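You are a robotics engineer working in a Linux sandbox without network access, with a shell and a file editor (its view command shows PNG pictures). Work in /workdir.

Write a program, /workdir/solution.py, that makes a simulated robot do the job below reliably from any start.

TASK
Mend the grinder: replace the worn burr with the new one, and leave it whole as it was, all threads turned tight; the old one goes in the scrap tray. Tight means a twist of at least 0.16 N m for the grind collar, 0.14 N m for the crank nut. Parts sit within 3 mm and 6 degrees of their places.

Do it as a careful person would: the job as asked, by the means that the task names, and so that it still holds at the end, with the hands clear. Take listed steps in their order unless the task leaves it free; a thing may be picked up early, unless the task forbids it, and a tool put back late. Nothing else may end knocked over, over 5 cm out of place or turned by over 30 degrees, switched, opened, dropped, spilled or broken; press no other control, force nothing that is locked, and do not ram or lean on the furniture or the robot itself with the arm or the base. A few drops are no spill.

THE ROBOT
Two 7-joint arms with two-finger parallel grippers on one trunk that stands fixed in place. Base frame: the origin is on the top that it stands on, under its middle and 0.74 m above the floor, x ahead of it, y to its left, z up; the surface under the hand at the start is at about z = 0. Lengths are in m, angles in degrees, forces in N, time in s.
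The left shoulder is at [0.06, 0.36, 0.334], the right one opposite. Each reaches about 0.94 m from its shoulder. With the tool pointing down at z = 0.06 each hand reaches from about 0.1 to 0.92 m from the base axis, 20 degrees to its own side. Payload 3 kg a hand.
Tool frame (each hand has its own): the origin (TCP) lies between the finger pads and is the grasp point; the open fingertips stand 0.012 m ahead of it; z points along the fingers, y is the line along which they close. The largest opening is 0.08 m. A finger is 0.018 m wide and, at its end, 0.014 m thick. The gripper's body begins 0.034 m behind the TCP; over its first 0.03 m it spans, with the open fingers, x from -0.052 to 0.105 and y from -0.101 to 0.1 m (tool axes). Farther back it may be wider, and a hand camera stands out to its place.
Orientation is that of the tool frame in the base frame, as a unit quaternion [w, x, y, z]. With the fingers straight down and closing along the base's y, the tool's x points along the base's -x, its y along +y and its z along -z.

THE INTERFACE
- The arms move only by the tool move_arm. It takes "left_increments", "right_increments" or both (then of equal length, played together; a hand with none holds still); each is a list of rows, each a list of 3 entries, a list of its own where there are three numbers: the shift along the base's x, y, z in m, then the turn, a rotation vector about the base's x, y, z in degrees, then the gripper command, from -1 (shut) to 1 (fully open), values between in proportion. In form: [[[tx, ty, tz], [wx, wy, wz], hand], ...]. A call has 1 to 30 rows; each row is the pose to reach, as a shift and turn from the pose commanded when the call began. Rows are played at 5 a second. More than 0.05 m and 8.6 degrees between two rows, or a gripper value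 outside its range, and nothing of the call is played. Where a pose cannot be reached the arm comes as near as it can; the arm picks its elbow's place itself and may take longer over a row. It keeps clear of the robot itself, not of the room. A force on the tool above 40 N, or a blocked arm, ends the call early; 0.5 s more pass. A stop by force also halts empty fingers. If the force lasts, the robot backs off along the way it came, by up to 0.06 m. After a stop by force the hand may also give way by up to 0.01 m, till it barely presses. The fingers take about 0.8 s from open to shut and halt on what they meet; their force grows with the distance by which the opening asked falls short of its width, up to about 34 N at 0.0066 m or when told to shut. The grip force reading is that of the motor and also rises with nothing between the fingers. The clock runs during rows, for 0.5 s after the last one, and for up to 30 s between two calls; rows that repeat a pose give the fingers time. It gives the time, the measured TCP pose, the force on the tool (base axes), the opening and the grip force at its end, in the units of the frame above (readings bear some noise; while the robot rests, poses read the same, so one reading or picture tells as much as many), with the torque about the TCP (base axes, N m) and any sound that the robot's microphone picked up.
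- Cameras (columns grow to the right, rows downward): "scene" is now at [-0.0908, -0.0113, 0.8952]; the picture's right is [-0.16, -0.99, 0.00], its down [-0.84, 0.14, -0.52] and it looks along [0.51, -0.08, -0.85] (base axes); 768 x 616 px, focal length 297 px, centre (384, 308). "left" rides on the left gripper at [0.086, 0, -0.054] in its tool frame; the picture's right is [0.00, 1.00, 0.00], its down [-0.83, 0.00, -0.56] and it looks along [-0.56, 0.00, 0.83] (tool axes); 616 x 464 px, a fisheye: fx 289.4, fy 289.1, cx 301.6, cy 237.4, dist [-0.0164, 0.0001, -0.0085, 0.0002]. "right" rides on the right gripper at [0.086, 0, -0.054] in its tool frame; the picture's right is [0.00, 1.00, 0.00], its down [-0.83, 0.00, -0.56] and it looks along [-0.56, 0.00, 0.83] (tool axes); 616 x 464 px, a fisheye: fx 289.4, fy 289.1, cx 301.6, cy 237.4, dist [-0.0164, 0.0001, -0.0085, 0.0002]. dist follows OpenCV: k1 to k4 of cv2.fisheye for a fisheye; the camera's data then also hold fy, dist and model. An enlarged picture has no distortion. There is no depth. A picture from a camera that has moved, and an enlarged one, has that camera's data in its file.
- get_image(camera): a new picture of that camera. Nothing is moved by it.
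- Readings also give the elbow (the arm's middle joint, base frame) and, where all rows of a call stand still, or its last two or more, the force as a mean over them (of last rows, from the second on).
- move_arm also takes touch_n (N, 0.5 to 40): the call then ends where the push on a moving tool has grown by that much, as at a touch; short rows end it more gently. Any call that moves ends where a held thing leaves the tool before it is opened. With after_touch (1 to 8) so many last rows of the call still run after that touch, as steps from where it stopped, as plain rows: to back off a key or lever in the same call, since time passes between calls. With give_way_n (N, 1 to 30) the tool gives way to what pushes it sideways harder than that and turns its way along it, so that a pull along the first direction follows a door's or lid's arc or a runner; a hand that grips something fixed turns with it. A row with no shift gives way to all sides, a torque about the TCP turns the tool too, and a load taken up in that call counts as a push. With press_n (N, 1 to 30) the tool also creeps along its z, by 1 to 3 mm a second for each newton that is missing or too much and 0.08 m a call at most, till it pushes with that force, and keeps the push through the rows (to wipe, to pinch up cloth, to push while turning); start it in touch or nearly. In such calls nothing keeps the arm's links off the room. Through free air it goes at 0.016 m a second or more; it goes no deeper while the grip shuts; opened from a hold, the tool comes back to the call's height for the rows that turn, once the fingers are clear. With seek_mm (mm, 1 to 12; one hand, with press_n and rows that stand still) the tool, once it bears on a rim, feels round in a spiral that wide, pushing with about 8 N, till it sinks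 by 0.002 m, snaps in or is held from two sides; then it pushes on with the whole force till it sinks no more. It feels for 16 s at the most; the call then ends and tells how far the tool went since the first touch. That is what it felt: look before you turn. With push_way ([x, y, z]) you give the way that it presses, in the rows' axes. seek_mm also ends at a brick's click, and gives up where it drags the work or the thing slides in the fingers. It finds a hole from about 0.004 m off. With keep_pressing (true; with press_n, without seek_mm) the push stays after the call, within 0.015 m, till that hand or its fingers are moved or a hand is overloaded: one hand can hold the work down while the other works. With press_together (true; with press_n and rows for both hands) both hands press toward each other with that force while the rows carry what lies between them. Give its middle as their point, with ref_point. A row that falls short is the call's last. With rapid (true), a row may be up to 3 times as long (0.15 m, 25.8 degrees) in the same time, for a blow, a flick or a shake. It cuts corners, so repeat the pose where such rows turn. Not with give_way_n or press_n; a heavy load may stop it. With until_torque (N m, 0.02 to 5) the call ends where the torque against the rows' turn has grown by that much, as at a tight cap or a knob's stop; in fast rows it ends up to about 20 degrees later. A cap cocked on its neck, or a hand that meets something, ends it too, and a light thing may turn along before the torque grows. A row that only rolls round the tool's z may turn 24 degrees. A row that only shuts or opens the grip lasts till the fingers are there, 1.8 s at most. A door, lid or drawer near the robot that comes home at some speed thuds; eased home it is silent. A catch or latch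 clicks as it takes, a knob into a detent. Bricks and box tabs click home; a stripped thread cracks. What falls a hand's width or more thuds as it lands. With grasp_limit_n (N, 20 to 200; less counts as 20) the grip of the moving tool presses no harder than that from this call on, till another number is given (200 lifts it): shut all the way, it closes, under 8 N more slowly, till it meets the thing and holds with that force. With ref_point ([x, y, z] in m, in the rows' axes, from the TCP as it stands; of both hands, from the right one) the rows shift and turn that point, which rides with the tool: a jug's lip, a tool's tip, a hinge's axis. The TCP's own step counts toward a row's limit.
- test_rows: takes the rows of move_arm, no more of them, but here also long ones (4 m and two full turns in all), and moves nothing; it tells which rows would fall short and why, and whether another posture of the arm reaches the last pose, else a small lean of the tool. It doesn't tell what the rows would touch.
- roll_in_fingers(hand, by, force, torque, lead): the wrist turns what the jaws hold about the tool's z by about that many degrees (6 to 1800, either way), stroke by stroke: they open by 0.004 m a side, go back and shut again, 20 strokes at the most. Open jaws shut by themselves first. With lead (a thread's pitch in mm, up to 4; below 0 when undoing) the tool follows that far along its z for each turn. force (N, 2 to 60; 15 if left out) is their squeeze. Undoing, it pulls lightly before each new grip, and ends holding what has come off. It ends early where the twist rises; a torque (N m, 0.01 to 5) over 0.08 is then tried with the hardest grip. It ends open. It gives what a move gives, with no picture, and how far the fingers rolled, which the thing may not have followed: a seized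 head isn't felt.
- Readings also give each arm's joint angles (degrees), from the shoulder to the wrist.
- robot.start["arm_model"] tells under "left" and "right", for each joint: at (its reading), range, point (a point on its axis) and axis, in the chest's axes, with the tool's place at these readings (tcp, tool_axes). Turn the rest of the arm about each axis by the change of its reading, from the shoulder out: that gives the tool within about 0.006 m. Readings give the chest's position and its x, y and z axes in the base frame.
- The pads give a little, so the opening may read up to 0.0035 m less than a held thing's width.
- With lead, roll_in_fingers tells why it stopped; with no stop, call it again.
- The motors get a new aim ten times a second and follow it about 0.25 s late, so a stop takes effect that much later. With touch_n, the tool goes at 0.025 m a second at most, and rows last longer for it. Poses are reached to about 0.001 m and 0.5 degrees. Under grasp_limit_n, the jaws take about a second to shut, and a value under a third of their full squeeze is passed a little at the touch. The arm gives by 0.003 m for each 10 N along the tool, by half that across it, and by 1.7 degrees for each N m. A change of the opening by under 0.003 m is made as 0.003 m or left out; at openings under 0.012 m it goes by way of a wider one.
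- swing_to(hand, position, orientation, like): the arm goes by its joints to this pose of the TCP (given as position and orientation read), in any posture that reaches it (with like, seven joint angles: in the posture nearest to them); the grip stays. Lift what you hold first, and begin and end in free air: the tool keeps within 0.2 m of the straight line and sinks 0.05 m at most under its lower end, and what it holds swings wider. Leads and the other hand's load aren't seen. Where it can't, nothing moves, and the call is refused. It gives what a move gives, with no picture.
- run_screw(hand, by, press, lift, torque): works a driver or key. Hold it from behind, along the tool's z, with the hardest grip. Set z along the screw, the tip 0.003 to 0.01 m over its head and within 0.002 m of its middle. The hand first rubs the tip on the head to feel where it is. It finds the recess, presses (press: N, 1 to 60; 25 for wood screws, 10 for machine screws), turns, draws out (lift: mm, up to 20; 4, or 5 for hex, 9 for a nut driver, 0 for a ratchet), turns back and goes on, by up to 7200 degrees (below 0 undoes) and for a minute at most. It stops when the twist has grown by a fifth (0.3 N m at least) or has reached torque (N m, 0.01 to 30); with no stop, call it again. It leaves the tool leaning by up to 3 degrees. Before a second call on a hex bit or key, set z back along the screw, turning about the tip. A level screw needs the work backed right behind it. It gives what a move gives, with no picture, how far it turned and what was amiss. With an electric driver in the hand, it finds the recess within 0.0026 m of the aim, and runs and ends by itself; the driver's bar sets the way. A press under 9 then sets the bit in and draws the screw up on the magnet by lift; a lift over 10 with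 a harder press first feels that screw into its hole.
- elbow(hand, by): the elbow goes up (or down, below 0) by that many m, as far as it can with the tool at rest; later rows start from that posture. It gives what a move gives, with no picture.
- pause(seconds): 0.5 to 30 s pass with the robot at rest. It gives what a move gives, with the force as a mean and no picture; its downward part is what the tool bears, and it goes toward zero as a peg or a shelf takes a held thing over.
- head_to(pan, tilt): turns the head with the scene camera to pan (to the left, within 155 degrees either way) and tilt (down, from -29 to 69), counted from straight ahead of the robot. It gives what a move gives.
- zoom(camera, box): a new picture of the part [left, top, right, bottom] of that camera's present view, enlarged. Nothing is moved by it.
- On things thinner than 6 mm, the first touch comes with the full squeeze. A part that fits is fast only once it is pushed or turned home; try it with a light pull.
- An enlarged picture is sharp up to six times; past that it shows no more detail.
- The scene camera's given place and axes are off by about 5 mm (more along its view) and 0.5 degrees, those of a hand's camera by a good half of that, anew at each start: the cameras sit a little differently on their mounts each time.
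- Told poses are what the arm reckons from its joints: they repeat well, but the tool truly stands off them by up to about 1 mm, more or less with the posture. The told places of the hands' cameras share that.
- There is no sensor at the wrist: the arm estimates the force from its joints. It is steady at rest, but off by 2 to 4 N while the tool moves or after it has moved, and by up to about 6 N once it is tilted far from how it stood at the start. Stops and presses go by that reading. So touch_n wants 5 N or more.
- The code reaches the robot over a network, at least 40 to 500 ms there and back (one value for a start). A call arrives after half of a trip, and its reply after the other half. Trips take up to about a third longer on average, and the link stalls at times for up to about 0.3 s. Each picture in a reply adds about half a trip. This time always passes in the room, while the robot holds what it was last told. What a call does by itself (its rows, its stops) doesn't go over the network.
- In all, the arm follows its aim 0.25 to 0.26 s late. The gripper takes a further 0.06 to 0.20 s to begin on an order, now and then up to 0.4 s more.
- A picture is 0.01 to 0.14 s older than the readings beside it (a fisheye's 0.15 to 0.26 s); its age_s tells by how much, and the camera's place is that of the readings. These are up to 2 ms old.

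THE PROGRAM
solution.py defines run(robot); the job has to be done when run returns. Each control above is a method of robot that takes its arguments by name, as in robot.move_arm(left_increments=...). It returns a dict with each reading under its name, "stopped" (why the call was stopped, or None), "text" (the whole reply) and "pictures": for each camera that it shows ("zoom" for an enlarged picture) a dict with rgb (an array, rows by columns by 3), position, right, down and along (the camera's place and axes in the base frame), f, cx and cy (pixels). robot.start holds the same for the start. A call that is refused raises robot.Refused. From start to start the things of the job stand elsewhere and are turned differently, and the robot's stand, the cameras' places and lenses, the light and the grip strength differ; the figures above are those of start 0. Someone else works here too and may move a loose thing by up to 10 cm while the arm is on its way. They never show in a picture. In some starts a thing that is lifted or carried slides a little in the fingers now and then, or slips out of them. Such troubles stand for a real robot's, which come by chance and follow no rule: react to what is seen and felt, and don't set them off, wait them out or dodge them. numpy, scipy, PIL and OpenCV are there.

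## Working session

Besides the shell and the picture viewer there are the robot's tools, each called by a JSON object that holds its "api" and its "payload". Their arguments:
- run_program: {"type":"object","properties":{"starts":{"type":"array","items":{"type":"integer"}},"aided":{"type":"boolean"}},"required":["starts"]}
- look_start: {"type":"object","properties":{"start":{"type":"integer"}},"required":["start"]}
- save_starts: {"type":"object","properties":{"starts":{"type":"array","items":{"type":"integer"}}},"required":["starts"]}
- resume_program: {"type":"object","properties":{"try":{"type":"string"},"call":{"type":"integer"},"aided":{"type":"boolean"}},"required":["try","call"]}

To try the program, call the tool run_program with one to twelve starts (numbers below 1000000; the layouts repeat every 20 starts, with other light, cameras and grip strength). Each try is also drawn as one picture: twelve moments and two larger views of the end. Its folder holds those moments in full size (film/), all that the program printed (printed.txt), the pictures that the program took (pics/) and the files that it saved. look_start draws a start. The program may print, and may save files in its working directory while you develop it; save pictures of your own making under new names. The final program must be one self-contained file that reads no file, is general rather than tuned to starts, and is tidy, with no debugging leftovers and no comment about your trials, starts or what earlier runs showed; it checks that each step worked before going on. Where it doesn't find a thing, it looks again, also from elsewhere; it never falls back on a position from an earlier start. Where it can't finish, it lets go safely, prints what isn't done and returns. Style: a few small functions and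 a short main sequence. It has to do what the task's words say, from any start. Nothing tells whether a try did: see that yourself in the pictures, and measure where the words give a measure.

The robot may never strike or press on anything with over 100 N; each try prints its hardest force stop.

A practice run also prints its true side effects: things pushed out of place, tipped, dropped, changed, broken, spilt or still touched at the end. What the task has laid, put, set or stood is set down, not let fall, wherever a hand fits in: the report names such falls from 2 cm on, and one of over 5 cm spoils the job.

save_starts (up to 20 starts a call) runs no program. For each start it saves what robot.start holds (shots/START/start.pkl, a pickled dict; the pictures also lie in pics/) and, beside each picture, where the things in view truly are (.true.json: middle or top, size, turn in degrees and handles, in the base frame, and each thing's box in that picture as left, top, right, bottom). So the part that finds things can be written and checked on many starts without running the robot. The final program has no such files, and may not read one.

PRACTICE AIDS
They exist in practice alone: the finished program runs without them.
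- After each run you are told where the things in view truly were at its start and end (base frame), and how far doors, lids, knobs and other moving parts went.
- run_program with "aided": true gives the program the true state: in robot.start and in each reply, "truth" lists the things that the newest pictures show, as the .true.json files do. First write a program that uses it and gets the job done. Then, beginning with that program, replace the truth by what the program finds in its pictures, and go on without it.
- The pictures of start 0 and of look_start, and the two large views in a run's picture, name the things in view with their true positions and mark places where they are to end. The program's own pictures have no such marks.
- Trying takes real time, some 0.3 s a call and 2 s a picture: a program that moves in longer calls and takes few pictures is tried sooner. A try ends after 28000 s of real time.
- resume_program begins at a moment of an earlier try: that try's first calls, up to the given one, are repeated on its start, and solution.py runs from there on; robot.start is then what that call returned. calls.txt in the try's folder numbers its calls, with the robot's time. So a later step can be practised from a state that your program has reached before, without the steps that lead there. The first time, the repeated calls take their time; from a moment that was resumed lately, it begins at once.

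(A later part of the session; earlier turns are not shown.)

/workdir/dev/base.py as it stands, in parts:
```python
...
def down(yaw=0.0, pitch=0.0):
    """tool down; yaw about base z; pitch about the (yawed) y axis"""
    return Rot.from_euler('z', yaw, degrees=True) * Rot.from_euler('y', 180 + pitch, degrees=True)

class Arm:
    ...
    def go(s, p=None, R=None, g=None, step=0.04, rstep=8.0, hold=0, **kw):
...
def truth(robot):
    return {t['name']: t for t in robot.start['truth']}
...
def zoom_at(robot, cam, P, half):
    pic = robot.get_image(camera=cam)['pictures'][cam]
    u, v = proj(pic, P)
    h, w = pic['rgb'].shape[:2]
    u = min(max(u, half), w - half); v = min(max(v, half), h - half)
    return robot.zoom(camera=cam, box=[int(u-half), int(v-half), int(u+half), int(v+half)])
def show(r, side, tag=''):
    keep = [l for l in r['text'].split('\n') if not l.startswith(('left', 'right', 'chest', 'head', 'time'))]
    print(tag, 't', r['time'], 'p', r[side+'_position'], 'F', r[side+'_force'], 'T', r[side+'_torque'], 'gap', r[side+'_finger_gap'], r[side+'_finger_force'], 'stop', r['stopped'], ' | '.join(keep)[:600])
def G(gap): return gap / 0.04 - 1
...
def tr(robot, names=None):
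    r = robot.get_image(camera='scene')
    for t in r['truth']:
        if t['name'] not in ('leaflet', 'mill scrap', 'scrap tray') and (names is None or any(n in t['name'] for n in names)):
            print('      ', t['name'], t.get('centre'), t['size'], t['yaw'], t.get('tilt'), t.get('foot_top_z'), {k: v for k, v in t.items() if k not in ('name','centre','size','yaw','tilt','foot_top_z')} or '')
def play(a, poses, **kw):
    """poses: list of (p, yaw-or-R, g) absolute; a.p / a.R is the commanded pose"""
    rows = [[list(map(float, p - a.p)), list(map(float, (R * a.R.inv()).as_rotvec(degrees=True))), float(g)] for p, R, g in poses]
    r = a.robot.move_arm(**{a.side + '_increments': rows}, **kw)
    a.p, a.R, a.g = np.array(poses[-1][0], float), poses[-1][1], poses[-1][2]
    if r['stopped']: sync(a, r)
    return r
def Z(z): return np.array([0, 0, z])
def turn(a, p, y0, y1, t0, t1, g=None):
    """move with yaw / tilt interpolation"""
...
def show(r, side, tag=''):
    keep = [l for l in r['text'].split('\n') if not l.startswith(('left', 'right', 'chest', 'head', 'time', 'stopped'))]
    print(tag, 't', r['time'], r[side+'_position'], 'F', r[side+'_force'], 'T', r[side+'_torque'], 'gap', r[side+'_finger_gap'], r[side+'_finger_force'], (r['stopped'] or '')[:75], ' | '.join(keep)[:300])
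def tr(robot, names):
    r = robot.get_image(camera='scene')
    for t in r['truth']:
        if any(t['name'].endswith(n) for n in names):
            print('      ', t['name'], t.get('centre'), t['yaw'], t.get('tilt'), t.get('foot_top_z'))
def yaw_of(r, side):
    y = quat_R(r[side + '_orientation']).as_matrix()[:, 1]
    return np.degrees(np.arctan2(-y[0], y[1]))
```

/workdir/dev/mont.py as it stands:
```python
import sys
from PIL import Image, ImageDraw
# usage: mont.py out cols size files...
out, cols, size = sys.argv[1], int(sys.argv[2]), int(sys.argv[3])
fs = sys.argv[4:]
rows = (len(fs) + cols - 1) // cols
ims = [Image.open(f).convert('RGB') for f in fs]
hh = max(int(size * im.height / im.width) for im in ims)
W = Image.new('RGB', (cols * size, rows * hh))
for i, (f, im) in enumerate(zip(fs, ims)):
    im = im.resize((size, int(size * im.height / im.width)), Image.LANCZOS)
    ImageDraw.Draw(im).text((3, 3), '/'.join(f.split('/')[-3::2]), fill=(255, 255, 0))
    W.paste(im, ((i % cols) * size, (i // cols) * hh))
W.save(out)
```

View /tmp/b.png

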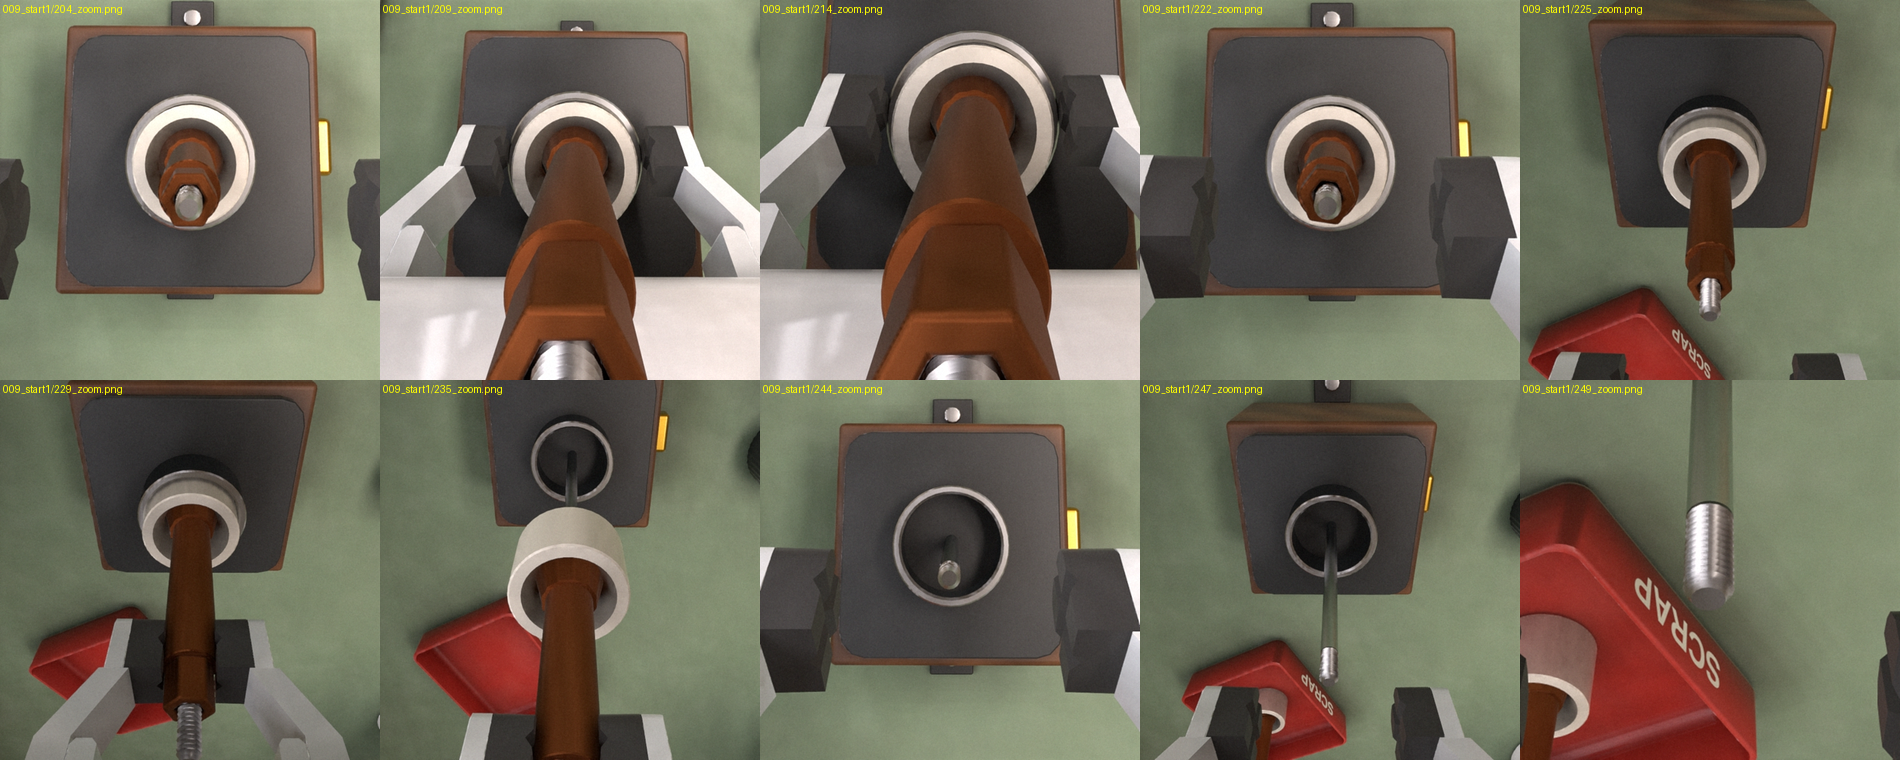

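```bash
cd /workdir
cat > dev/e1.py <<'EOF'
def run(robot):
    R = Arm(robot, 'right'); R.g = G(0.050)
    c = np.array([0.37, 0.0, 0.0])
    R.p = c + Z(0.1167); R.R = down(150, 45)
    S = lambda r, t: show(r, 'right', t)
    R.go(c + Z(0.23), step=0.015)
    col = np.array([0.2, 0.02, 0])
    turn(R, col + Z(0.23), 150, 90, 45, 45)
    R.go(col + Z(0.035)); R.go(col + Z(0.017), touch_n=6); R.go(g=1); R.go(col + Z(0.25))
    R.go(c + Z(0.22), g=G(0.056))
    R.go(c + Z(0.125), step=0.03)
    S(R.go(c + Z(0.111), touch_n=8), 'down')
    S(R.go(g=G(0.034), hold=1), 'shut')
    S(R.go(c + Z(0.115), step=0.005), 'lift')
    S(R.go(c + Z(0.24), step=0.015), 'lift'); tr(robot, ['ring', 'worn burr'])
    zoom_at(robot, 'right', c + Z(0.2), 100)
    ring = np.array([0.2, 0.10, 0])
    R.go(ring + Z(0.24)); R.go(ring + Z(0.045)); S(R.go(ring + Z(0.028), touch_n=6), 'touch'); R.go(g=G(0.06)); R.go(ring + Z(0.25))
    turn(R, c + Z(0.23), 90, 90, 45, 0, g=G(0.04))
    zoom_at(robot, 'right', c + Z(0.13), 110)
    R.go(c + Z(0.166), step=0.02)
    S(R.go(g=-1, hold=1), 'shut')
    S(R.go(c + Z(0.30), step=0.015), 'lift'); tr(robot, ['ring', 'worn burr'])
    sp = np.array([0.441, 0.25, 0])
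    R.go(sp + Z(0.30)); R.go(sp + Z(0.105)); S(R.go(sp + Z(0.088), touch_n=6), 'touch'); R.go(g=G(0.04)); R.go(sp + Z(0.25)); tr(robot, ['worn burr', 'tray'])
    b = np.array([0.223, -0.244, 0])
    R.go(b + Z(0.25)); R.go(b + Z(0.13)); tr(robot, ['new burr'])
    R.go(b + Z(0.090), step=0.02)
    S(R.go(g=-1, hold=1), 'shut')
    R.go(b + Z(0.30), step=0.025)
    turn(R, c + Z(0.30), 90, 66, 0, 0); tr(robot, ['new burr'])
    R.go(c + Z(0.287)); zoom_at(robot, 'right', c + Z(0.20), 60); zoom_at(robot, 'left', c + Z(0.20), 60)
    S(R.go(c + Z(0.26), touch_n=6), 'enter'); 
    S(R.go(c + Z(0.16), touch_n=6), 'home'); tr(robot, ['new burr'])
    R.go(g=G(0.04)); R.go(c + Z(0.25)); tr(robot, ['new burr'])
    turn(R, ring + Z(0.25), 66, 90, 0, 45, g=G(0.06))
    R.go(ring + Z(0.05)); R.go(ring + Z(0.035)); S(R.go(g=G(0.034), hold=1), 'shut')
    R.go(ring + Z(0.24)); R.go(c + Z(0.24))
    R.go(c + Z(0.20), step=0.02); R.go(c + Z(0.14), step=0.015)
    S(R.go(c + Z(0.105), touch_n=6), 'home'); tr(robot, ['new burr', 'ring'])
    R.go(g=G(0.056)); R.go(c + Z(0.24), step=0.025); tr(robot, ['new burr', 'ring'])
    R.go(col + Z(0.24), g=1); R.go(col + Z(0.04)); R.go(col + Z(0.023)); S(R.go(g=G(0.05), hold=1), 'shut')
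    R.go(col + Z(0.23)); turn(R, c + Z(0.23), 90, 150, 45, 45)
    R.go(c + Z(0.135), step=0.015)
    S(R.go(c + Z(0.105), touch_n=6), 'on neck'); tr(robot, ['new burr', 'ring', 'collar'])
    z = R.p[2]
    for i in range(7):
        r = turn(R, c + Z(z - 0.0017), 150, 30, 45, 45); S(r, 'stroke %d' % i)
        tr(robot, ['collar'])
        z = r['right_position'][2]
        if i in (1, 2):
            S(play(R, [(c + Z(z + 0.003), down(30, 45), R.g)] * 3), '   pull')
        play(R, [(c + Z(z), down(30, 45), R.g), (c + Z(z), down(30, 45), G(0.070))])
        turn(R, c + Z(z), 30, 150, 45, 45)
        S(R.go(g=G(0.05), hold=1), 'shut')
EOF
cat dev/base.py dev/e1.py > solution.py
```

```text
(no output)
```

{"api": "resume_program", "payload": {"try": "runs/008_start1", "call": 158, "aided": true}}

```text
start 1: the program crashed; ended at 379 s after 77 calls; force stops 0; side effects: none; picture: runs/010_start1/film.png
truly, at the start (base frame, m): new burr middle [0.223, -0.244, 0.052], turned 174.0 degrees; hopper cover middle [0.37, 0.0, 0.155], turned -90.0 degrees; grinder crank middle [0.37, -0.038, 0.188], turned -90.0 degrees; grind collar middle [0.37, 0.0, 0.101], turned -90.0 degrees; copper hopper middle [0.37, 0.0, 0.131], turned -90.0 degrees; crank nut middle [0.37, 0.0, 0.189], turned -90.0 degrees; mill scrap top [0.441, 0.25, 0.004], turned -62.0 degrees; leaflet middle [0.609, -0.261, 0.133], turned -90.0 degrees; scrap tray middle [0.441, 0.25, 0.018], turned -62.0 degrees
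truly, at the end (base frame, m): new burr middle [0.223, -0.244, 0.052], turned 174.0 degrees; grinding ring middle [0.199, 0.1, 0.015], turned -90.0 degrees; hopper cover middle [0.2, -0.14, 0.01], turned -90.0 degrees; grinder crank middle [0.35, -0.288, 0.021], turned -90.0 degrees; grind collar middle [0.2, 0.02, 0.017], turned -148.0 degrees; copper hopper middle [0.199, -0.06, 0.021], turned -90.0 degrees; crank nut middle [0.421, -0.16, 0.008], turned -127.0 degrees; worn burr middle [0.441, 0.25, 0.056], turned -90.0 degrees; mill scrap top [0.441, 0.25, 0.004], turned -62.0 degrees; scrap tray middle [0.441, 0.25, 0.018], turned -62.0 degrees; leaflet middle [0.609, -0.261, 0.133], turned -90.0 degrees
row 1 (right hand): the force on the tool changed by as much as  
       worn burr [0.441, 0.25, 0.056] -90.0 0 [0.004, 0.108]
       scrap tray [0.441, 0.25, 0.018] -62.0 0 [0.0, 0.035]
       new burr [0.223, -0.244, 0.052] 174.0 0 [0.0, 0.104]
shut t 326.0 [0.2338, -0.2244, 0.2427] F [-1.6, -0.8, 1.2] T [0.06, -0.15, 0.02] gap 0.0 29.5  
       new burr [0.223, -0.244, 0.052] 174.0 0 [0.0, 0.104]
enter t 334.2 [0.3806, 0.0196, 0.4123] F [-3.1, -2.9, 1.3] T [0.23, -0.2, 0.03] gap 0.0 29.2  
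home t 338.9 [0.3806, 0.0196, 0.3124] F [-1.5, -2.1, 1.8] T [-0.05, -0.18, 0.15] gap 0.0 29.8  
       new burr [0.223, -0.244, 0.052] 174.0 0 [0.0, 0.104]
       new burr [0.223, -0.244, 0.052] 174.0 0 [0.0, 0.104]
shut t 349.1 [0.2106, 0.1196, 0.2625] F [-2.0, -1.1, 2.4] T [0.14, -0.13, 0.17] gap 0.0339 0.0  
home t 357.2 [0.3808, 0.0193, 0.3321] F [-3.0, -1.3, 1.7] T [0.08, -0.07, 0.21] gap 0.0339 0.1  
       new burr [0.223, -0.244, 0.052] 174.0 0 [0.0, 0.104]
       grinding ring [0.199, 0.1, 0.015] -90.0 0 [0.0, 0.03]
       new burr [0.223, -0.244, 0.052] 174.0 0 [0.0, 0.104]
       grinding ring [0.199, 0.1, 0.015] -90.0 0 [0.0, 0.03]
shut t 366.4 [0.2104, 0.0396, 0.2505] F [-0.9, -0.8, 0.4] T [-0.26, -0.15, 0.15] gap 0.0501 0.0  
on neck t 374.5 [0.3801, 0.0199, 0.3327] F [-3.0, -0.5, 0.9] T [-0.17, 0.05, 0.19] gap 0.0501 0.2  
       new burr [0.223, -0.244, 0.052] 174.0 0 [0.0, 0.104]
       grinding ring [0.199, 0.1, 0.015] -90.0 0 [0.0, 0.03]
       grind collar [0.2, 0.02, 0.017] -148.0 0 [0.0, 0.034]
stroke 0 t 378.4 [0.3804, 0.0205, 0.3311] F [-2.5, -3.3, 0.0] T [0.13, 0.02, 0.05] gap 0.0501 0.0  
       grind collar [0.2, 0.02, 0.017] -148.0 0 [0.0, 0.034]
Traceback (most recent call last):
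  File "solution.py", line 145, in run
    play(R, [(c + Z(z), down(30, 45), R.g), (c + Z(z), down(30, 45), G(0.070))])
    ~~~~^^^^^^^^^^^^^^^^^^^^^^^^^^^^^^^^^^^^^^^^^^^^^^^^^^^^^^^^^^^^^^^^^^^^^^^^
  File "solution.py", line 68, in play
    r = a.robot.move_arm(**{a.side + '_increments': rows}, **kw)
Refused: row 1 steps farther than a row can; nothing moved
```

```bash
cd /workdir; d=$(ls -d runs/* | tail -1); echo $d; tail -2 $d/calls.txt; head -c 2600 $d/printed.txt;  python3 dev/mont.py /tmp/b.png 4 400 $d/pics/*_zoom.png
```

```text
runs/010_start1
233 378.4 s move_arm
234 378.6 s get_image
down t 287.4 [0.3694, -0.0005, 0.1115] F [-2.1, -1.2, 1.3] T [-0.02, -0.03, 0.32] gap 0.056 0.1  
shut t 289.3 [0.3703, -0.0002, 0.1113] F [-2.3, -0.7, 1.5] T [-0.03, -0.05, 0.42] gap 0.0406 37.2  
lift t 290.2 [0.3702, -0.0005, 0.115] F [-2.3, -1.9, -0.4] T [-0.05, -0.06, 0.28] gap 0.0406 37.5  
lift t 292.6 [0.3697, -0.0006, 0.2401] F [-2.6, -1.6, -0.7] T [0.03, -0.07, 0.23] gap 0.0406 37.4  
       grinding ring [0.369, 0.0, 0.22] -90.0 0 [0.205, 0.235]
       worn burr [0.37, 0.0, 0.128] -90.0 0 [0.076, 0.18]
touch t 298.0 [0.1998, 0.0998, 0.0352] F [-2.0, -1.9, -0.7] T [-0.16, 0.05, 0.28] gap 0.0406 37.3 stopped in row 1 (right hand): the force on the tool changed by as much as  
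shut t 306.2 [0.3698, -0.0001, 0.1655] F [-3.5, -1.3, 1.2] T [0.2, -0.28, 0.26] gap 0.0157 38.3  
lift t 308.6 [0.37, -0.0005, 0.3003] F [-3.5, -0.6, -1.8] T [-0.04, -0.44, 0.1] gap 0.0157 37.9  
       grinding ring [0.199, 0.1, 0.015] -90.0 0 [0.0, 0.03]
       worn burr [0.37, 0.0, 0.262] -90.0 0 [0.21, 0.315]
touch t 315.6 [0.4418, 0.2505, 0.0935] F [-1.8, -2.4, 0.1] T [0.29, -0.13, 0.06] gap 0.0157 38.5 stopped in row 1 (right hand): the force on the tool changed by as much as  
       worn burr [0.441, 0.25, 0.056] -90.0 0 [0.004, 0.108]
       scrap tray [0.441, 0.25, 0.018] -62.0 0 [0.0, 0.035]
       new burr [0.223, -0.244, 0.052] 174.0 0 [0.0, 0.104]
shut t 326.0 [0.2338, -0.2244, 0.2427] F [-1.6, -0.8, 1.2] T [0.06, -0.15, 0.02] gap 0.0 29.5  
       new burr [0.223, -0.244, 0.052] 174.0 0 [0.0, 0.104]
enter t 334.2 [0.3806, 0.0196, 0.4123] F [-3.1, -2.9, 1.3] T [0.23, -0.2, 0.03] gap 0.0 29.2  
home t 338.9 [0.3806, 0.0196, 0.3124] F [-1.5, -2.1, 1.8] T [-0.05, -0.18, 0.15] gap 0.0 29.8  
       new burr [0.223, -0.244, 0.052] 174.0 0 [0.0, 0.104]
       new burr [0.223, -0.244, 0.052] 174.0 0 [0.0, 0.104]
shut t 349.1 [0.2106, 0.1196, 0.2625] F [-2.0, -1.1, 2.4] T [0.14, -0.13, 0.17] gap 0.0339 0.0  
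home t 357.2 [0.3808, 0.0193, 0.3321] F [-3.0, -1.3, 1.7] T [0.08, -0.07, 0.21] gap 0.0339 0.1  
       new burr [0.223, -0.244, 0.052] 174.0 0 [0.0, 0.104]
       grinding ring [0.199, 0.1, 0.015] -90.0 0 [0.0, 0.03]
       new burr [0.223, -0.244, 0.052] 174.0 0 [0.0, 0.104]
       grinding ring [0.199, 0.1, 0.015] -90.0 0 [0.0, 0.03]
shut t 366.4 [0.2104, 0.0396, 0.2505] F [-0.9, -0.8, 0.4] T [-0.26, -0.15, 0.15] gap 0.0501 0.0  
on neck t 374.5 [0.3801, 0.0199, 0.3327] F [-3.0, -0.5, 0.9] T [-0.17, 0.05, 0.19] gap 0.0501 0.2  
       new burr [0.223, -0.244, 0.052] 174.0 0 [0.0, 0.104]
       grinding ring [0.199, 0.1, 0.015] -90.0 0 [0.0, 0.03]
       grind c
```

View /tmp/b.png

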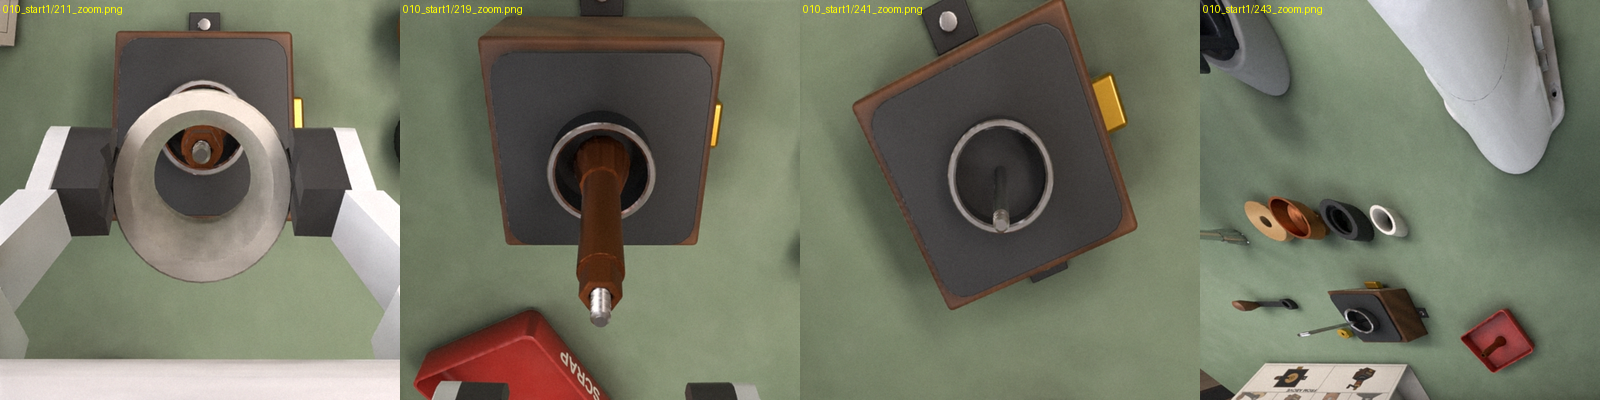

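```bash
cd /workdir
awk '$2>314 && $2<325' runs/010_start1/calls.txt; cat > dev/e1.py <<'EOF'
def run(robot):
    R = Arm(robot, 'right'); R.g = G(0.04); L = Arm(robot, 'left')
    c = np.array([0.37, 0.0, 0.0])
    S = lambda r, t: show(r, 'right', t)
    SL = lambda r, t: show(r, 'left', t)
    col = np.array([0.2, 0.02, 0]); ring = np.array([0.199, 0.10, 0])
    turn(R, [0.45, -0.1, 0.42], 90, 45, 0, 0); S(turn(R, [0.42, -0.52, 0.45], 45, 0, 0, 0), 'away')
    b = np.array([0.223, -0.244, 0])
    turn(L, c + Z(0.35), 0, -90, 0, 0, g=G(0.04))
    SL(L.go(b + Z(0.25)), 'over'); L.go(b + Z(0.13))
    SL(L.go(b + Z(0.090), step=0.02), 'down')
    SL(L.go(g=-1, hold=1), 'shut')
    L.go(b + Z(0.30), step=0.025)
    turn(L, c + Z(0.30), -90, -114, 0, 0); tr(robot, ['new burr'])
    L.go(c + Z(0.287)); zoom_at(robot, 'left', c + Z(0.20), 60)
    SL(L.go(c + Z(0.26), touch_n=6), 'enter'); 
    SL(L.go(c + Z(0.16), touch_n=6), 'home'); tr(robot, ['new burr'])
    L.go(g=G(0.04)); L.go(c + Z(0.3)); tr(robot, ['new burr'])
    turn(L, [0.36, 0.5, 0.45], -114, 0, 0, 0)
    turn(R, [0.4, -0.1, 0.4], 0, 45, 0, 0)
    turn(R, ring + Z(0.25), 45, 90, 0, 45, g=G(0.06))
    R.go(ring + Z(0.05)); R.go(ring + Z(0.035)); S(R.go(g=G(0.034), hold=1), 'shut')
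    R.go(ring + Z(0.24)); R.go(c + Z(0.24))
    R.go(c + Z(0.20), step=0.02); R.go(c + Z(0.14), step=0.015)
    S(R.go(c + Z(0.105), touch_n=6), 'home'); tr(robot, ['new burr', 'ring'])
    R.go(g=G(0.056)); R.go(c + Z(0.24), step=0.025); tr(robot, ['new burr', 'ring'])
    R.go(col + Z(0.24), g=1); R.go(col + Z(0.04)); R.go(col + Z(0.023)); S(R.go(g=G(0.05), hold=1), 'shut')
    R.go(col + Z(0.23)); turn(R, c + Z(0.23), 90, 150, 45, 45)
    R.go(c + Z(0.135), step=0.015)
    S(R.go(c + Z(0.105), touch_n=6), 'on neck'); tr(robot, ['collar'])
    z = R.p[2]
    for i in range(7):
        r = turn(R, c + Z(z - 0.0017), 150, 30, 45, 45); S(r, 'stroke %d' % i)
        tr(robot, ['collar'])
        z = r['right_position'][2]
        if i in (1, 2):
            S(play(R, [(c + Z(z + 0.003), down(30, 45), R.g)] * 3), '   pull')
        play(R, [(c + Z(z), down(30, 45), R.g), (c + Z(z), down(30, 45), G(0.070))])
        turn(R, c + Z(z), 30, 150, 45, 45)
        r = R.go(g=G(0.05), hold=1)
EOF
cat dev/base.py dev/e1.py > solution.py
```

```text
187 314.1 s move_arm
188 315.6 s move_arm
189 317.1 s move_arm
190 318.5 s move_arm
191 318.6 s get_image
192 322.6 s move_arm
193 323.4 s move_arm
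194 323.6 s get_image
195 324.5 s move_arm
```

{"api": "resume_program", "payload": {"try": "runs/010_start1", "call": 190, "aided": true}}

```text
start 1: the program ran to its end; ended at 469 s after 80 calls; force stops 1, the hardest at 40 N; side effects: mill collar is still touched; picture: runs/011_start1/film.png
truly, at the start (base frame, m): new burr middle [0.223, -0.244, 0.052], turned 174.0 degrees; hopper cover middle [0.37, 0.0, 0.155], turned -90.0 degrees; grinder crank middle [0.37, -0.038, 0.188], turned -90.0 degrees; grind collar middle [0.37, 0.0, 0.101], turned -90.0 degrees; copper hopper middle [0.37, 0.0, 0.131], turned -90.0 degrees; crank nut middle [0.37, 0.0, 0.189], turned -90.0 degrees; mill scrap top [0.441, 0.25, 0.004], turned -62.0 degrees; leaflet middle [0.609, -0.261, 0.133], turned -90.0 degrees; scrap tray middle [0.441, 0.25, 0.018], turned -62.0 degrees
truly, at the end (base frame, m): new burr middle [0.223, -0.244, 0.052], turned 174.0 degrees; grinding ring middle [0.37, 0.001, 0.091], turned -90.0 degrees; hopper cover middle [0.2, -0.14, 0.01], turned -90.0 degrees; grinder crank middle [0.35, -0.288, 0.021], turned -90.0 degrees; grind collar middle [0.37, 0.0, 0.102], turned 151.0 degrees; copper hopper middle [0.199, -0.06, 0.021], turned -90.0 degrees; crank nut middle [0.421, -0.16, 0.008], turned -127.0 degrees; worn burr middle [0.441, 0.25, 0.056], turned -90.0 degrees; mill scrap top [0.441, 0.25, 0.004], turned -62.0 degrees; scrap tray middle [0.441, 0.25, 0.018], turned -62.0 degrees; leaflet middle [0.609, -0.261, 0.133], turned -90.0 degrees
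2, -1.4, 0.8] T [-0.12, -0.07, 0.26] gap 0.0406 37.4 stopped in row 1 (right hand): the force on the tool changed by as much as  stops so far: 1, the hardest at 40 N
       new burr [0.223, -0.244, 0.052] 174.0 0 [0.0, 0.104]
       grinding ring [0.37, 0.001, 0.091] -90.0 0 [0.076, 0.106]
       new burr [0.223, -0.244, 0.052] 174.0 0 [0.0, 0.104]
       grinding ring [0.37, 0.001, 0.091] -90.0 0 [0.076, 0.106]
shut t 384.9 [0.1995, 0.0197, 0.0226] F [-2.3, -0.5, 1.6] T [-0.08, -0.09, 0.25] gap 0.0571 38.0  stops so far: 1, the hardest at 40 N
on neck t 393.1 [0.3697, -0.0002, 0.1129] F [-2.7, -1.7, 3.0] T [-0.18, 0.05, 0.16] gap 0.0571 38.1 stopped in row 1 (right hand): the force on the tool changed by as much as  stops so far: 1, the hardest at 40 N
       grind collar [0.37, 0.0, 0.107] -87.0 0 [0.09, 0.124]
stroke 0 t 396.9 [0.3704, -0.0001, 0.1119] F [-2.8, -2.7, 3.1] T [0.06, -0.08, 0.08] gap 0.0571 37.6  stops so far: 1, the hardest at 40 N
       grind collar [0.37, 0.0, 0.106] 152.0 0 [0.089, 0.123]
stroke 1 t 407.7 [0.3701, -0.0004, 0.111] F [-3.3, -9.5, 4.5] T [0.33, -0.15, 0.0] gap 0.0577 37.7  stops so far: 1, the hardest at 40 N
       grind collar [0.37, 0.0, 0.106] 32.0 0 [0.089, 0.123]
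   pull t 409.2 [0.3701, -0.0004, 0.1111] F [0.6, -3.4, -10.7] T [0.28, -0.08, -0.06] gap 0.0577 37.6  stops so far: 1, the hardest at 40 N
stroke 2 t 418.9 [0.3699, -0.0001, 0.11] F [-2.7, -7.5, 3.9] T [0.38, -0.06, -0.17] gap 0.0574 38.2  stops so far: 1, the hardest at 40 N
       grind collar [0.37, 0.0, 0.105] -88.0 0 [0.088, 0.122]
   pull t 420.4 [0.3699, -0.0001, 0.1101] F [1.1, -1.4, -10.3] T [0.3, -0.03, -0.16] gap 0.0574 37.6  stops so far: 1, the hardest at 40 N
stroke 3 t 430.6 [0.3699, -0.0004, 0.1093] F [-1.5, -5.9, 5.2] T [0.02, 0.0, 0.2] gap 0.0571 37.9  stops so far: 1, the hardest at 40 N
       grind collar [0.37, 0.0, 0.104] 152.0 0 [0.087, 0.121]
stroke 4 t 440.6 [0.3697, -0.0006, 0.1084] F [-3.0, -6.0, 3.7] T [0.2, 0.12, -0.06] gap 0.0577 38.3  stops so far: 1, the hardest at 40 N
       grind collar [0.37, 0.0, 0.104] 32.0 0 [0.087, 0.121]
stroke 5 t 451.2 [0.3703, -0.0001, 0.1075] F [-4.8, -4.1, 4.3] T [0.11, 0.07, -0.01] gap 0.0574 37.9  stops so far: 1, the hardest at 40 N
       grind collar [0.37, 0.0, 0.103] -89.0 0 [0.086, 0.12]
stroke 6 t 462.1 [0.3703, -0.0001, 0.1065] F [-4.7, -4.4, 4.1] T [0.03, 0.07, 0.03] gap 0.0571 37.7  stops so far: 1, the hardest at 40 N
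       grind collar [0.37, 0.0, 0.102] 151.0 0 [0.085, 0.119]
```

```bash
cd /workdir; d=$(ls -d runs/* | tail -1); echo $d; tail -2 $d/calls.txt; head -c 2600 $d/printed.txt | cut -c1-190
```

```text
runs/011_start1
269 467.2 s move_arm
270 469.2 s move_arm
away t 324.7 [0.4197, -0.5192, 0.4502] F [-2.4, -1.5, 0.6] T [0.11, -0.12, 0.06] gap 0.0398 0.1  
over t 331.0 [0.239, -0.2143, 0.2621] F [-0.3, -1.8, -0.8] T [0.43, 0.03, -0.02] gap 0.04 0.1  
down t 334.3 [0.2389, -0.2153, 0.1017] F [-0.6, -0.8, 0.5] T [0.11, -0.07, 0.1] gap 0.04 0.0  
shut t 335.7 [0.239, -0.2153, 0.1016] F [-0.7, -0.8, 0.5] T [0.11, -0.09, 0.1] gap 0.0 29.6  
       new burr [0.223, -0.244, 0.052] 174.0 0 [0.0, 0.104]
enter t 343.7 [0.386, 0.0289, 0.2219] F [-0.7, -2.0, 0.2] T [0.15, -0.06, 0.12] gap 0.0 29.2  
home t 347.7 [0.3867, 0.0287, 0.1459] F [0.0, -1.1, 1.3] T [0.32, 0.03, 0.1] gap 0.0017 0.1 stopped in row 3 (left hand): the force on the tool passed its limit at 40  stops so far: 1, the h
       new burr [0.223, -0.244, 0.052] 174.0 0 [0.0, 0.104]
       new burr [0.223, -0.244, 0.052] 174.0 0 [0.0, 0.104]
shut t 365.3 [0.1982, 0.0995, 0.0355] F [-1.9, -2.3, 1.5] T [0.16, -0.06, 0.22] gap 0.0406 37.9  stops so far: 1, the hardest at 40 N
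home t 375.7 [0.3697, 0.0005, 0.1111] F [-2.2, -1.4, 0.8] T [-0.12, -0.07, 0.26] gap 0.0406 37.4 stopped in row 1 (right hand): the force on the tool changed by as much as  stops so far: 1, 
       new burr [0.223, -0.244, 0.052] 174.0 0 [0.0, 0.104]
       grinding ring [0.37, 0.001, 0.091] -90.0 0 [0.076, 0.106]
       new burr [0.223, -0.244, 0.052] 174.0 0 [0.0, 0.104]
       grinding ring [0.37, 0.001, 0.091] -90.0 0 [0.076, 0.106]
shut t 384.9 [0.1995, 0.0197, 0.0226] F [-2.3, -0.5, 1.6] T [-0.08, -0.09, 0.25] gap 0.0571 38.0  stops so far: 1, the hardest at 40 N
on neck t 393.1 [0.3697, -0.0002, 0.1129] F [-2.7, -1.7, 3.0] T [-0.18, 0.05, 0.16] gap 0.0571 38.1 stopped in row 1 (right hand): the force on the tool changed by as much as  stops so far: 
       grind collar [0.37, 0.0, 0.107] -87.0 0 [0.09, 0.124]
stroke 0 t 396.9 [0.3704, -0.0001, 0.1119] F [-2.8, -2.7, 3.1] T [0.06, -0.08, 0.08] gap 0.0571 37.6  stops so far: 1, the hardest at 40 N
       grind collar [0.37, 0.0, 0.106] 152.0 0 [0.089, 0.123]
stroke 1 t 407.7 [0.3701, -0.0004, 0.111] F [-3.3, -9.5, 4.5] T [0.33, -0.15, 0.0] gap 0.0577 37.7  stops so far: 1, the hardest at 40 N
       grind collar [0.37, 0.0, 0.106] 32.0 0 [0.089, 0.123]
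   pull t 409.2 [0.3701, -0.0004, 0.1111] F [0.6, -3.4, -10.7] T [0.28, -0.08, -0.06] gap 0.0577 37.6  stops so far: 1, the hardest at 40 N
stroke 2 t 418.9 [0.3699, -0.0001, 0.11] F [-2.7, -7.5, 3.9] T [0.38, -0.06, -0.17] gap 0.0574 38.2  stops so far: 1, the hardest at 40 N
       grind collar [0.37, 0.0, 0.105] -88.0 0 [0.088, 0.
```

```bash
cd /workdir
cat > dev/e1.py <<'EOF'
def run(robot):
    R = Arm(robot, 'right'); R.g = G(0.05)
    c = np.array([0.37, 0.0, 0.0])
    def S(r, t): print(t, 'yaw %.1f' % yaw_of(r, 'right'), r['right_position'][2], 'Tz', r['right_torque'][2], 'F', r['right_force'], (r['stopped'] or '')[:90], [l for l in r['text'].split('\n') if 'heard' in l])
    z = 0.1065
    R.p = c + Z(z); R.R = down(150, 45)
    r = turn(R, c + Z(z - 0.001), 150, 30, 45, 45); S(r, 'stroke'); z = r['right_position'][2]
    for j in range(3):
        play(R, [(c + Z(z), down(30, 45), R.g), (c + Z(z), down(30, 45), G(0.070))])
        turn(R, c + Z(z), 30, 150, 45, 45)
        S(R.go(g=G(0.05), hold=1), 'shut')
        if j == 0:
            r = turn(R, c + Z(z - 0.0005), 150, 70, 45, 45); S(r, 'to 70'); z = r['right_position'][2]
            ys = range(66, 29, -4)
        else:
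            ys = range(146, 89, -4)
        y0 = 70 if j == 0 else 150
        for y in ys:
            r = turn(R, c + Z(z), y0, y, 45, 45); S(r, ' %d' % y); y0 = y
            if y % 12 == 6: tr(robot, ['collar'])
        if j == 1: break
    tr(robot, ['collar', 'ring'])
    R.go(g=1); R.go(c + Z(0.25))
EOF
cat dev/base.py dev/e1.py > solution.py
```

```text
(no output)
```

{"api": "resume_program", "payload": {"try": "runs/011_start1", "call": 270, "aided": true}}

```text
start 1: the program ran to its end; ended at 515 s after 45 calls; force stops 1, the hardest at 40 N; side effects: none; picture: runs/012_start1/film.png
truly, at the start (base frame, m): new burr middle [0.223, -0.244, 0.052], turned 174.0 degrees; hopper cover middle [0.37, 0.0, 0.155], turned -90.0 degrees; grinder crank middle [0.37, -0.038, 0.188], turned -90.0 degrees; grind collar middle [0.37, 0.0, 0.101], turned -90.0 degrees; copper hopper middle [0.37, 0.0, 0.131], turned -90.0 degrees; crank nut middle [0.37, 0.0, 0.189], turned -90.0 degrees; mill scrap top [0.441, 0.25, 0.004], turned -62.0 degrees; leaflet middle [0.609, -0.261, 0.133], turned -90.0 degrees; scrap tray middle [0.441, 0.25, 0.018], turned -62.0 degrees
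truly, at the end (base frame, m): new burr middle [0.223, -0.244, 0.052], turned 174.0 degrees; grinding ring middle [0.37, 0.001, 0.091], turned -90.0 degrees; hopper cover middle [0.2, -0.14, 0.01], turned -90.0 degrees; grinder crank middle [0.35, -0.288, 0.021], turned -90.0 degrees; grind collar middle [0.37, 0.0, 0.101], turned -88.0 degrees; copper hopper middle [0.199, -0.06, 0.021], turned -90.0 degrees; crank nut middle [0.421, -0.16, 0.008], turned -127.0 degrees; worn burr middle [0.441, 0.25, 0.056], turned -90.0 degrees; mill scrap top [0.441, 0.25, 0.004], turned -62.0 degrees; scrap tray middle [0.441, 0.25, 0.018], turned -62.0 degrees; leaflet middle [0.609, -0.261, 0.133], turned -90.0 degrees
stroke yaw 29.5 0.1057 Tz 0.25 F [-3.7, -4.8, 3.1]  []
shut yaw 149.8 0.1054 Tz 0.34 F [-2.9, -0.7, -0.5]  []
to 70 yaw 69.8 0.105 Tz 0.1 F [-1.9, -1.0, 0.8]  []
 66 yaw 66.0 0.1051 Tz 0.28 F [-3.6, 0.0, 0.7]  []
       grind collar [0.37, 0.0, 0.101] -53.0 0 [0.084, 0.118]
 62 yaw 62.0 0.105 Tz 0.35 F [-4.8, -0.8, 1.4]  []
 58 yaw 57.8 0.105 Tz 0.22 F [-3.7, -0.6, 0.0]  []
 54 yaw 54.2 0.105 Tz 0.39 F [-4.0, 0.1, 0.7]  []
       grind collar [0.37, 0.0, 0.101] -65.0 0 [0.084, 0.118]
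 50 yaw 49.9 0.105 Tz 0.59 F [-5.2, 0.0, 0.6]  []
 46 yaw 46.1 0.105 Tz 0.66 F [-4.4, 0.7, 0.1]  []
 42 yaw 42.2 0.1049 Tz 0.47 F [-3.6, 0.8, -0.8]  []
       grind collar [0.37, 0.0, 0.101] -77.0 0 [0.084, 0.118]
 38 yaw 38.3 0.1049 Tz 0.47 F [-3.7, -0.3, -0.3]  []
 34 yaw 34.1 0.1049 Tz 0.46 F [-3.1, -0.7, 0.0]  []
 30 yaw 31.4 0.1049 Tz 0.94 F [-4.7, 0.3, -1.5]  []
       grind collar [0.37, 0.0, 0.101] -88.0 0 [0.084, 0.118]
shut yaw 149.9 0.1046 Tz 0.19 F [-1.5, -1.1, 1.7]  []
 146 yaw 148.0 0.1046 Tz 1.52 F [-3.8, -5.2, 3.5]  []
 142 yaw 144.9 0.1046 Tz 1.75 F [-0.6, -3.8, 2.7]  []
 138 yaw 139.9 0.1046 Tz 1.44 F [-1.4, -4.7, 1.4]  []
       grind collar [0.37, 0.0, 0.101] -88.0 0 [0.084, 0.118]
 134 yaw 135.4 0.1049 Tz 1.01 F [-2.6, -6.9, 4.1]  []
 130 yaw 130.8 0.1049 Tz 0.79 F [-3.6, -2.3, 1.8]  []
 126 yaw 126.9 0.1047 Tz 0.59 F [-2.7, 4.7, 2.4]  []
       grind collar [0.37, 0.0, 0.101] -88.0 0 [0.084, 0.118]
 122 yaw 123.6 0.1048 Tz 1.3 F [-3.0, 2.5, 1.9]  []
 118 yaw 120.1 0.1049 Tz 1.64 F [-3.7, -1.4, 1.2]  []
 114 yaw 116.4 0.105 Tz 1.61 F [-2.2, -2.2, 0.6]  []
       grind collar [0.37, 0.0, 0.101] -88.0 0 [0.084, 0.118]
 110 yaw 111.3 0.1049 Tz 1.3 F [-4.4, 2.5, 0.9]  []
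 106 yaw 106.9 0.1052 Tz 0.79 F [-1.7, 7.3, 1.8]  []
 102 yaw 103.7 0.105 Tz 0.94 F [1.2, 13.3, 0.7]  []
       grind collar [0.37, 0.0, 0.101] -88.0 0 [0.084, 0.118]
 98 yaw 99.2 0.1052 Tz 1.23 F [-2.0, 9.2, 1.3]  []
 94 yaw 95.6 0.1052 Tz 1.41 F [-1.4, 6.1, 1.1]  []
 90 yaw 91.8 0.105 Tz 1.42 F [-3.4, 1.1, 0.9]  []
       grind collar [0.37, 0.0, 0.101] -88.0 0 [0.084, 0.118]
       grinding ring [0.37, 0.001, 0.091] -90.0 0 [0.076, 0.106]
       grind collar [0.37, 0.0, 0.101] -88.0 0 [0.084, 0.118]
```

```bash
cd /workdir; d=$(ls -d runs/* | tail -1); echo $d; tail -2 $d/calls.txt; head -c 1000 $d/printed.txt | cut -c1-190
```

```text
runs/012_start1
314 513.1 s move_arm
315 514.6 s move_arm
stroke yaw 29.5 0.1057 Tz 0.25 F [-3.7, -4.8, 3.1]  []
shut yaw 149.8 0.1054 Tz 0.34 F [-2.9, -0.7, -0.5]  []
to 70 yaw 69.8 0.105 Tz 0.1 F [-1.9, -1.0, 0.8]  []
 66 yaw 66.0 0.1051 Tz 0.28 F [-3.6, 0.0, 0.7]  []
       grind collar [0.37, 0.0, 0.101] -53.0 0 [0.084, 0.118]
 62 yaw 62.0 0.105 Tz 0.35 F [-4.8, -0.8, 1.4]  []
 58 yaw 57.8 0.105 Tz 0.22 F [-3.7, -0.6, 0.0]  []
 54 yaw 54.2 0.105 Tz 0.39 F [-4.0, 0.1, 0.7]  []
       grind collar [0.37, 0.0, 0.101] -65.0 0 [0.084, 0.118]
 50 yaw 49.9 0.105 Tz 0.59 F [-5.2, 0.0, 0.6]  []
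 46 yaw 46.1 0.105 Tz 0.66 F [-4.4, 0.7, 0.1]  []
 42 yaw 42.2 0.1049 Tz 0.47 F [-3.6, 0.8, -0.8]  []
       grind collar [0.37, 0.0, 0.101] -77.0 0 [0.084, 0.118]
 38 yaw 38.3 0.1049 Tz 0.47 F [-3.7, -0.3, -0.3]  []
 34 yaw 34.1 0.1049 Tz 0.46 F [-3.1, -0.7, 0.0]  []
 30 yaw 31.4 0.1049 Tz 0.94 F [-4.7, 0.3, -1.5]  []
       grind collar [0.37, 0.0, 0.101] -88.0 0 [0.084, 0.118]
shut yaw 149.9 0.1046 Tz 0.19 F [-1.5, -1.1, 1.7]  []
 146 yaw 148.0 0.1046 Tz
```

```bash
cd /workdir
cat > dev/e1.py <<'EOF'
def test(a, pts):
    rows = [[list(map(float, np.array(p) - a.p)), list(map(float, (R * a.R.inv()).as_rotvec(degrees=True))), 0.0] for p, R in pts]
    r = a.robot.test_rows(**{a.side + '_increments': rows})
    return r
def run(robot):
    R = Arm(robot, 'right'); L = Arm(robot, 'left')
    b = np.array(truth(robot)['new burr']['centre']) * [1, 1, 0]
    print(b)
    r = turn(R, [0.42, -0.52, 0.45], 0, 0, 0, 0); print(r['right_joint angles'])
    r = turn(L, [0.32, -0.05, 0.35], 0, -90, 0, 0)
    for y, t in ((-150, 0), (-120, 0), (-90, 0), (-60, 0), (-30, 0), (0, 0), (30, 0), (0, 30), (30, 30), (60, 30), (30, 45)):
        r = test(L, [(b + Z(0.17), down(y, t)), (b + Z(0.09), down(y, t))])
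        print('L', y, t, {k: v for k, v in r.items() if k not in ('truth',)})
    r = turn(L, [0.36, 0.5, 0.45], -90, 0, 0, 0)
    r = turn(R, [0.3, -0.15, 0.33], 0, 60, 0, 0)
    for y, t in ((60, 0), (60, 20), (60, 45), (30, 45), (90, 45), (60, 60)):
        r = test(R, [(b + Z(0.17), down(y, t)), (b + Z(0.09), down(y, t))])
        print('R', y, t, r['text'])
    robot.get_image(camera='scene')
EOF
cat dev/base.py dev/e1.py > solution.py
```

```text
(no output)
```

{"api": "run_program", "payload": {"starts": [19], "aided": true}}

```text
start 19: the program ran to its end; ended at 18 s after 22 calls; force stops 0; side effects: none; picture: runs/013_start19/film.png
truly, at the start (base frame, m): new burr middle [0.122, -0.244, 0.052], turned -70.0 degrees; hopper cover middle [0.32, -0.1, 0.155], turned -90.0 degrees; grinder crank middle [0.32, -0.138, 0.188], turned -90.0 degrees; grind collar middle [0.32, -0.1, 0.101], turned -90.0 degrees; copper hopper middle [0.32, -0.1, 0.131], turned -90.0 degrees; crank nut middle [0.32, -0.1, 0.189], turned -90.0 degrees; mill scrap top [0.303, 0.104, 0.004], turned -68.0 degrees; leaflet middle [0.521, -0.461, 0.133], turned -69.0 degrees
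truly, at the end (base frame, m): new burr middle [0.122, -0.244, 0.052], turned -70.0 degrees; hopper cover middle [0.32, -0.1, 0.155], turned -90.0 degrees; grinder crank middle [0.32, -0.138, 0.188], turned -90.0 degrees; grind collar middle [0.32, -0.1, 0.101], turned -90.0 degrees; copper hopper middle [0.32, -0.1, 0.131], turned -90.0 degrees; crank nut middle [0.32, -0.1, 0.189], turned -90.0 degrees; mill scrap top [0.303, 0.104, 0.004], turned -68.0 degrees; scrap tray middle [0.303, 0.104, 0.018], turned -68.0 degrees
ictures': {}}
L 30 30 {'stopped': None, 'text': 'left hand would fall short: row 1, 2 (row 1: the arm would meet the other arm; short by 0.055 m and 20.0 degrees; no clear posture reaches the last pose from here; it does with the tool turned by [-11.0, -6.0, 7.0] degrees about the base axes)', 'left hand would fall short': 'row 1, 2 (row 1: the arm would meet the other arm; short by 0.055 m and 20.0 degrees; no clear posture reaches the last pose from here; it does with the tool turned by [-11.0, -6.0, 7.0] degrees about the base axes)', 'pictures': {}}
L 60 30 {'stopped': None, 'text': 'left hand would fall short: row 1, 2 (row 1: the arm would meet the other arm; short by 0.071 m and 32.0 degrees; another posture of the arm reaches the last pose)', 'left hand would fall short': 'row 1, 2 (row 1: the arm would meet the other arm; short by 0.071 m and 32.0 degrees; another posture of the arm reaches the last pose)', 'pictures': {}}
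L 30 45 {'stopped': None, 'text': 'left hand would fall short: row 1, 2 (row 1: the arm would meet the other arm; short by 0.022 m and 8.0 degrees; no clear posture reaches the last pose from here; it does with the tool turned by [-9.0, -5.0, 11.0] degrees about the base axes)', 'left hand would fall short': 'row 1, 2 (row 1: the arm would meet the other arm; short by 0.022 m and 8.0 degrees; no clear posture reaches the last pose from here; it does with the tool turned by [-9.0, -5.0, 11.0] degrees about the base axes)', 'pictures': {}}
R 60 0 right hand would fall short: row 1, 2 (row 1: joint 2, 4 at its end (1 is at the shoulder); short by 0.125 m and 0.0 degrees; no clear posture reaches the last pose from here)
R 60 20 right hand would fall short: row 1, 2 (row 1: joint 2, 4 at its end (1 is at the shoulder); short by 0.071 m and 5.0 degrees; no clear posture reaches the last pose from here; it does with the tool turned by [-13.0, 7.0, 0.0] degrees about the base axes)
R 60 45 every row is in reach
R 30 45 right hand would fall short: row 2 (row 2: the arm would meet the robot's body; short by 0.069 m and 0.0 degrees; no clear posture reaches the last pose from here; it does with the tool turned by [-9.0, -5.0, 11.0] degrees about the base axes)
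R 90 45 right hand would fall short: row 2 (row 2: the arm would meet the robot's body; short by 0.065 m and 0.0 degrees; no clear posture reaches the last pose from here; it does with the tool turned by [-11.0, 7.0, -7.0] degrees about the base axes)
R 60 60 every row is in reach
```

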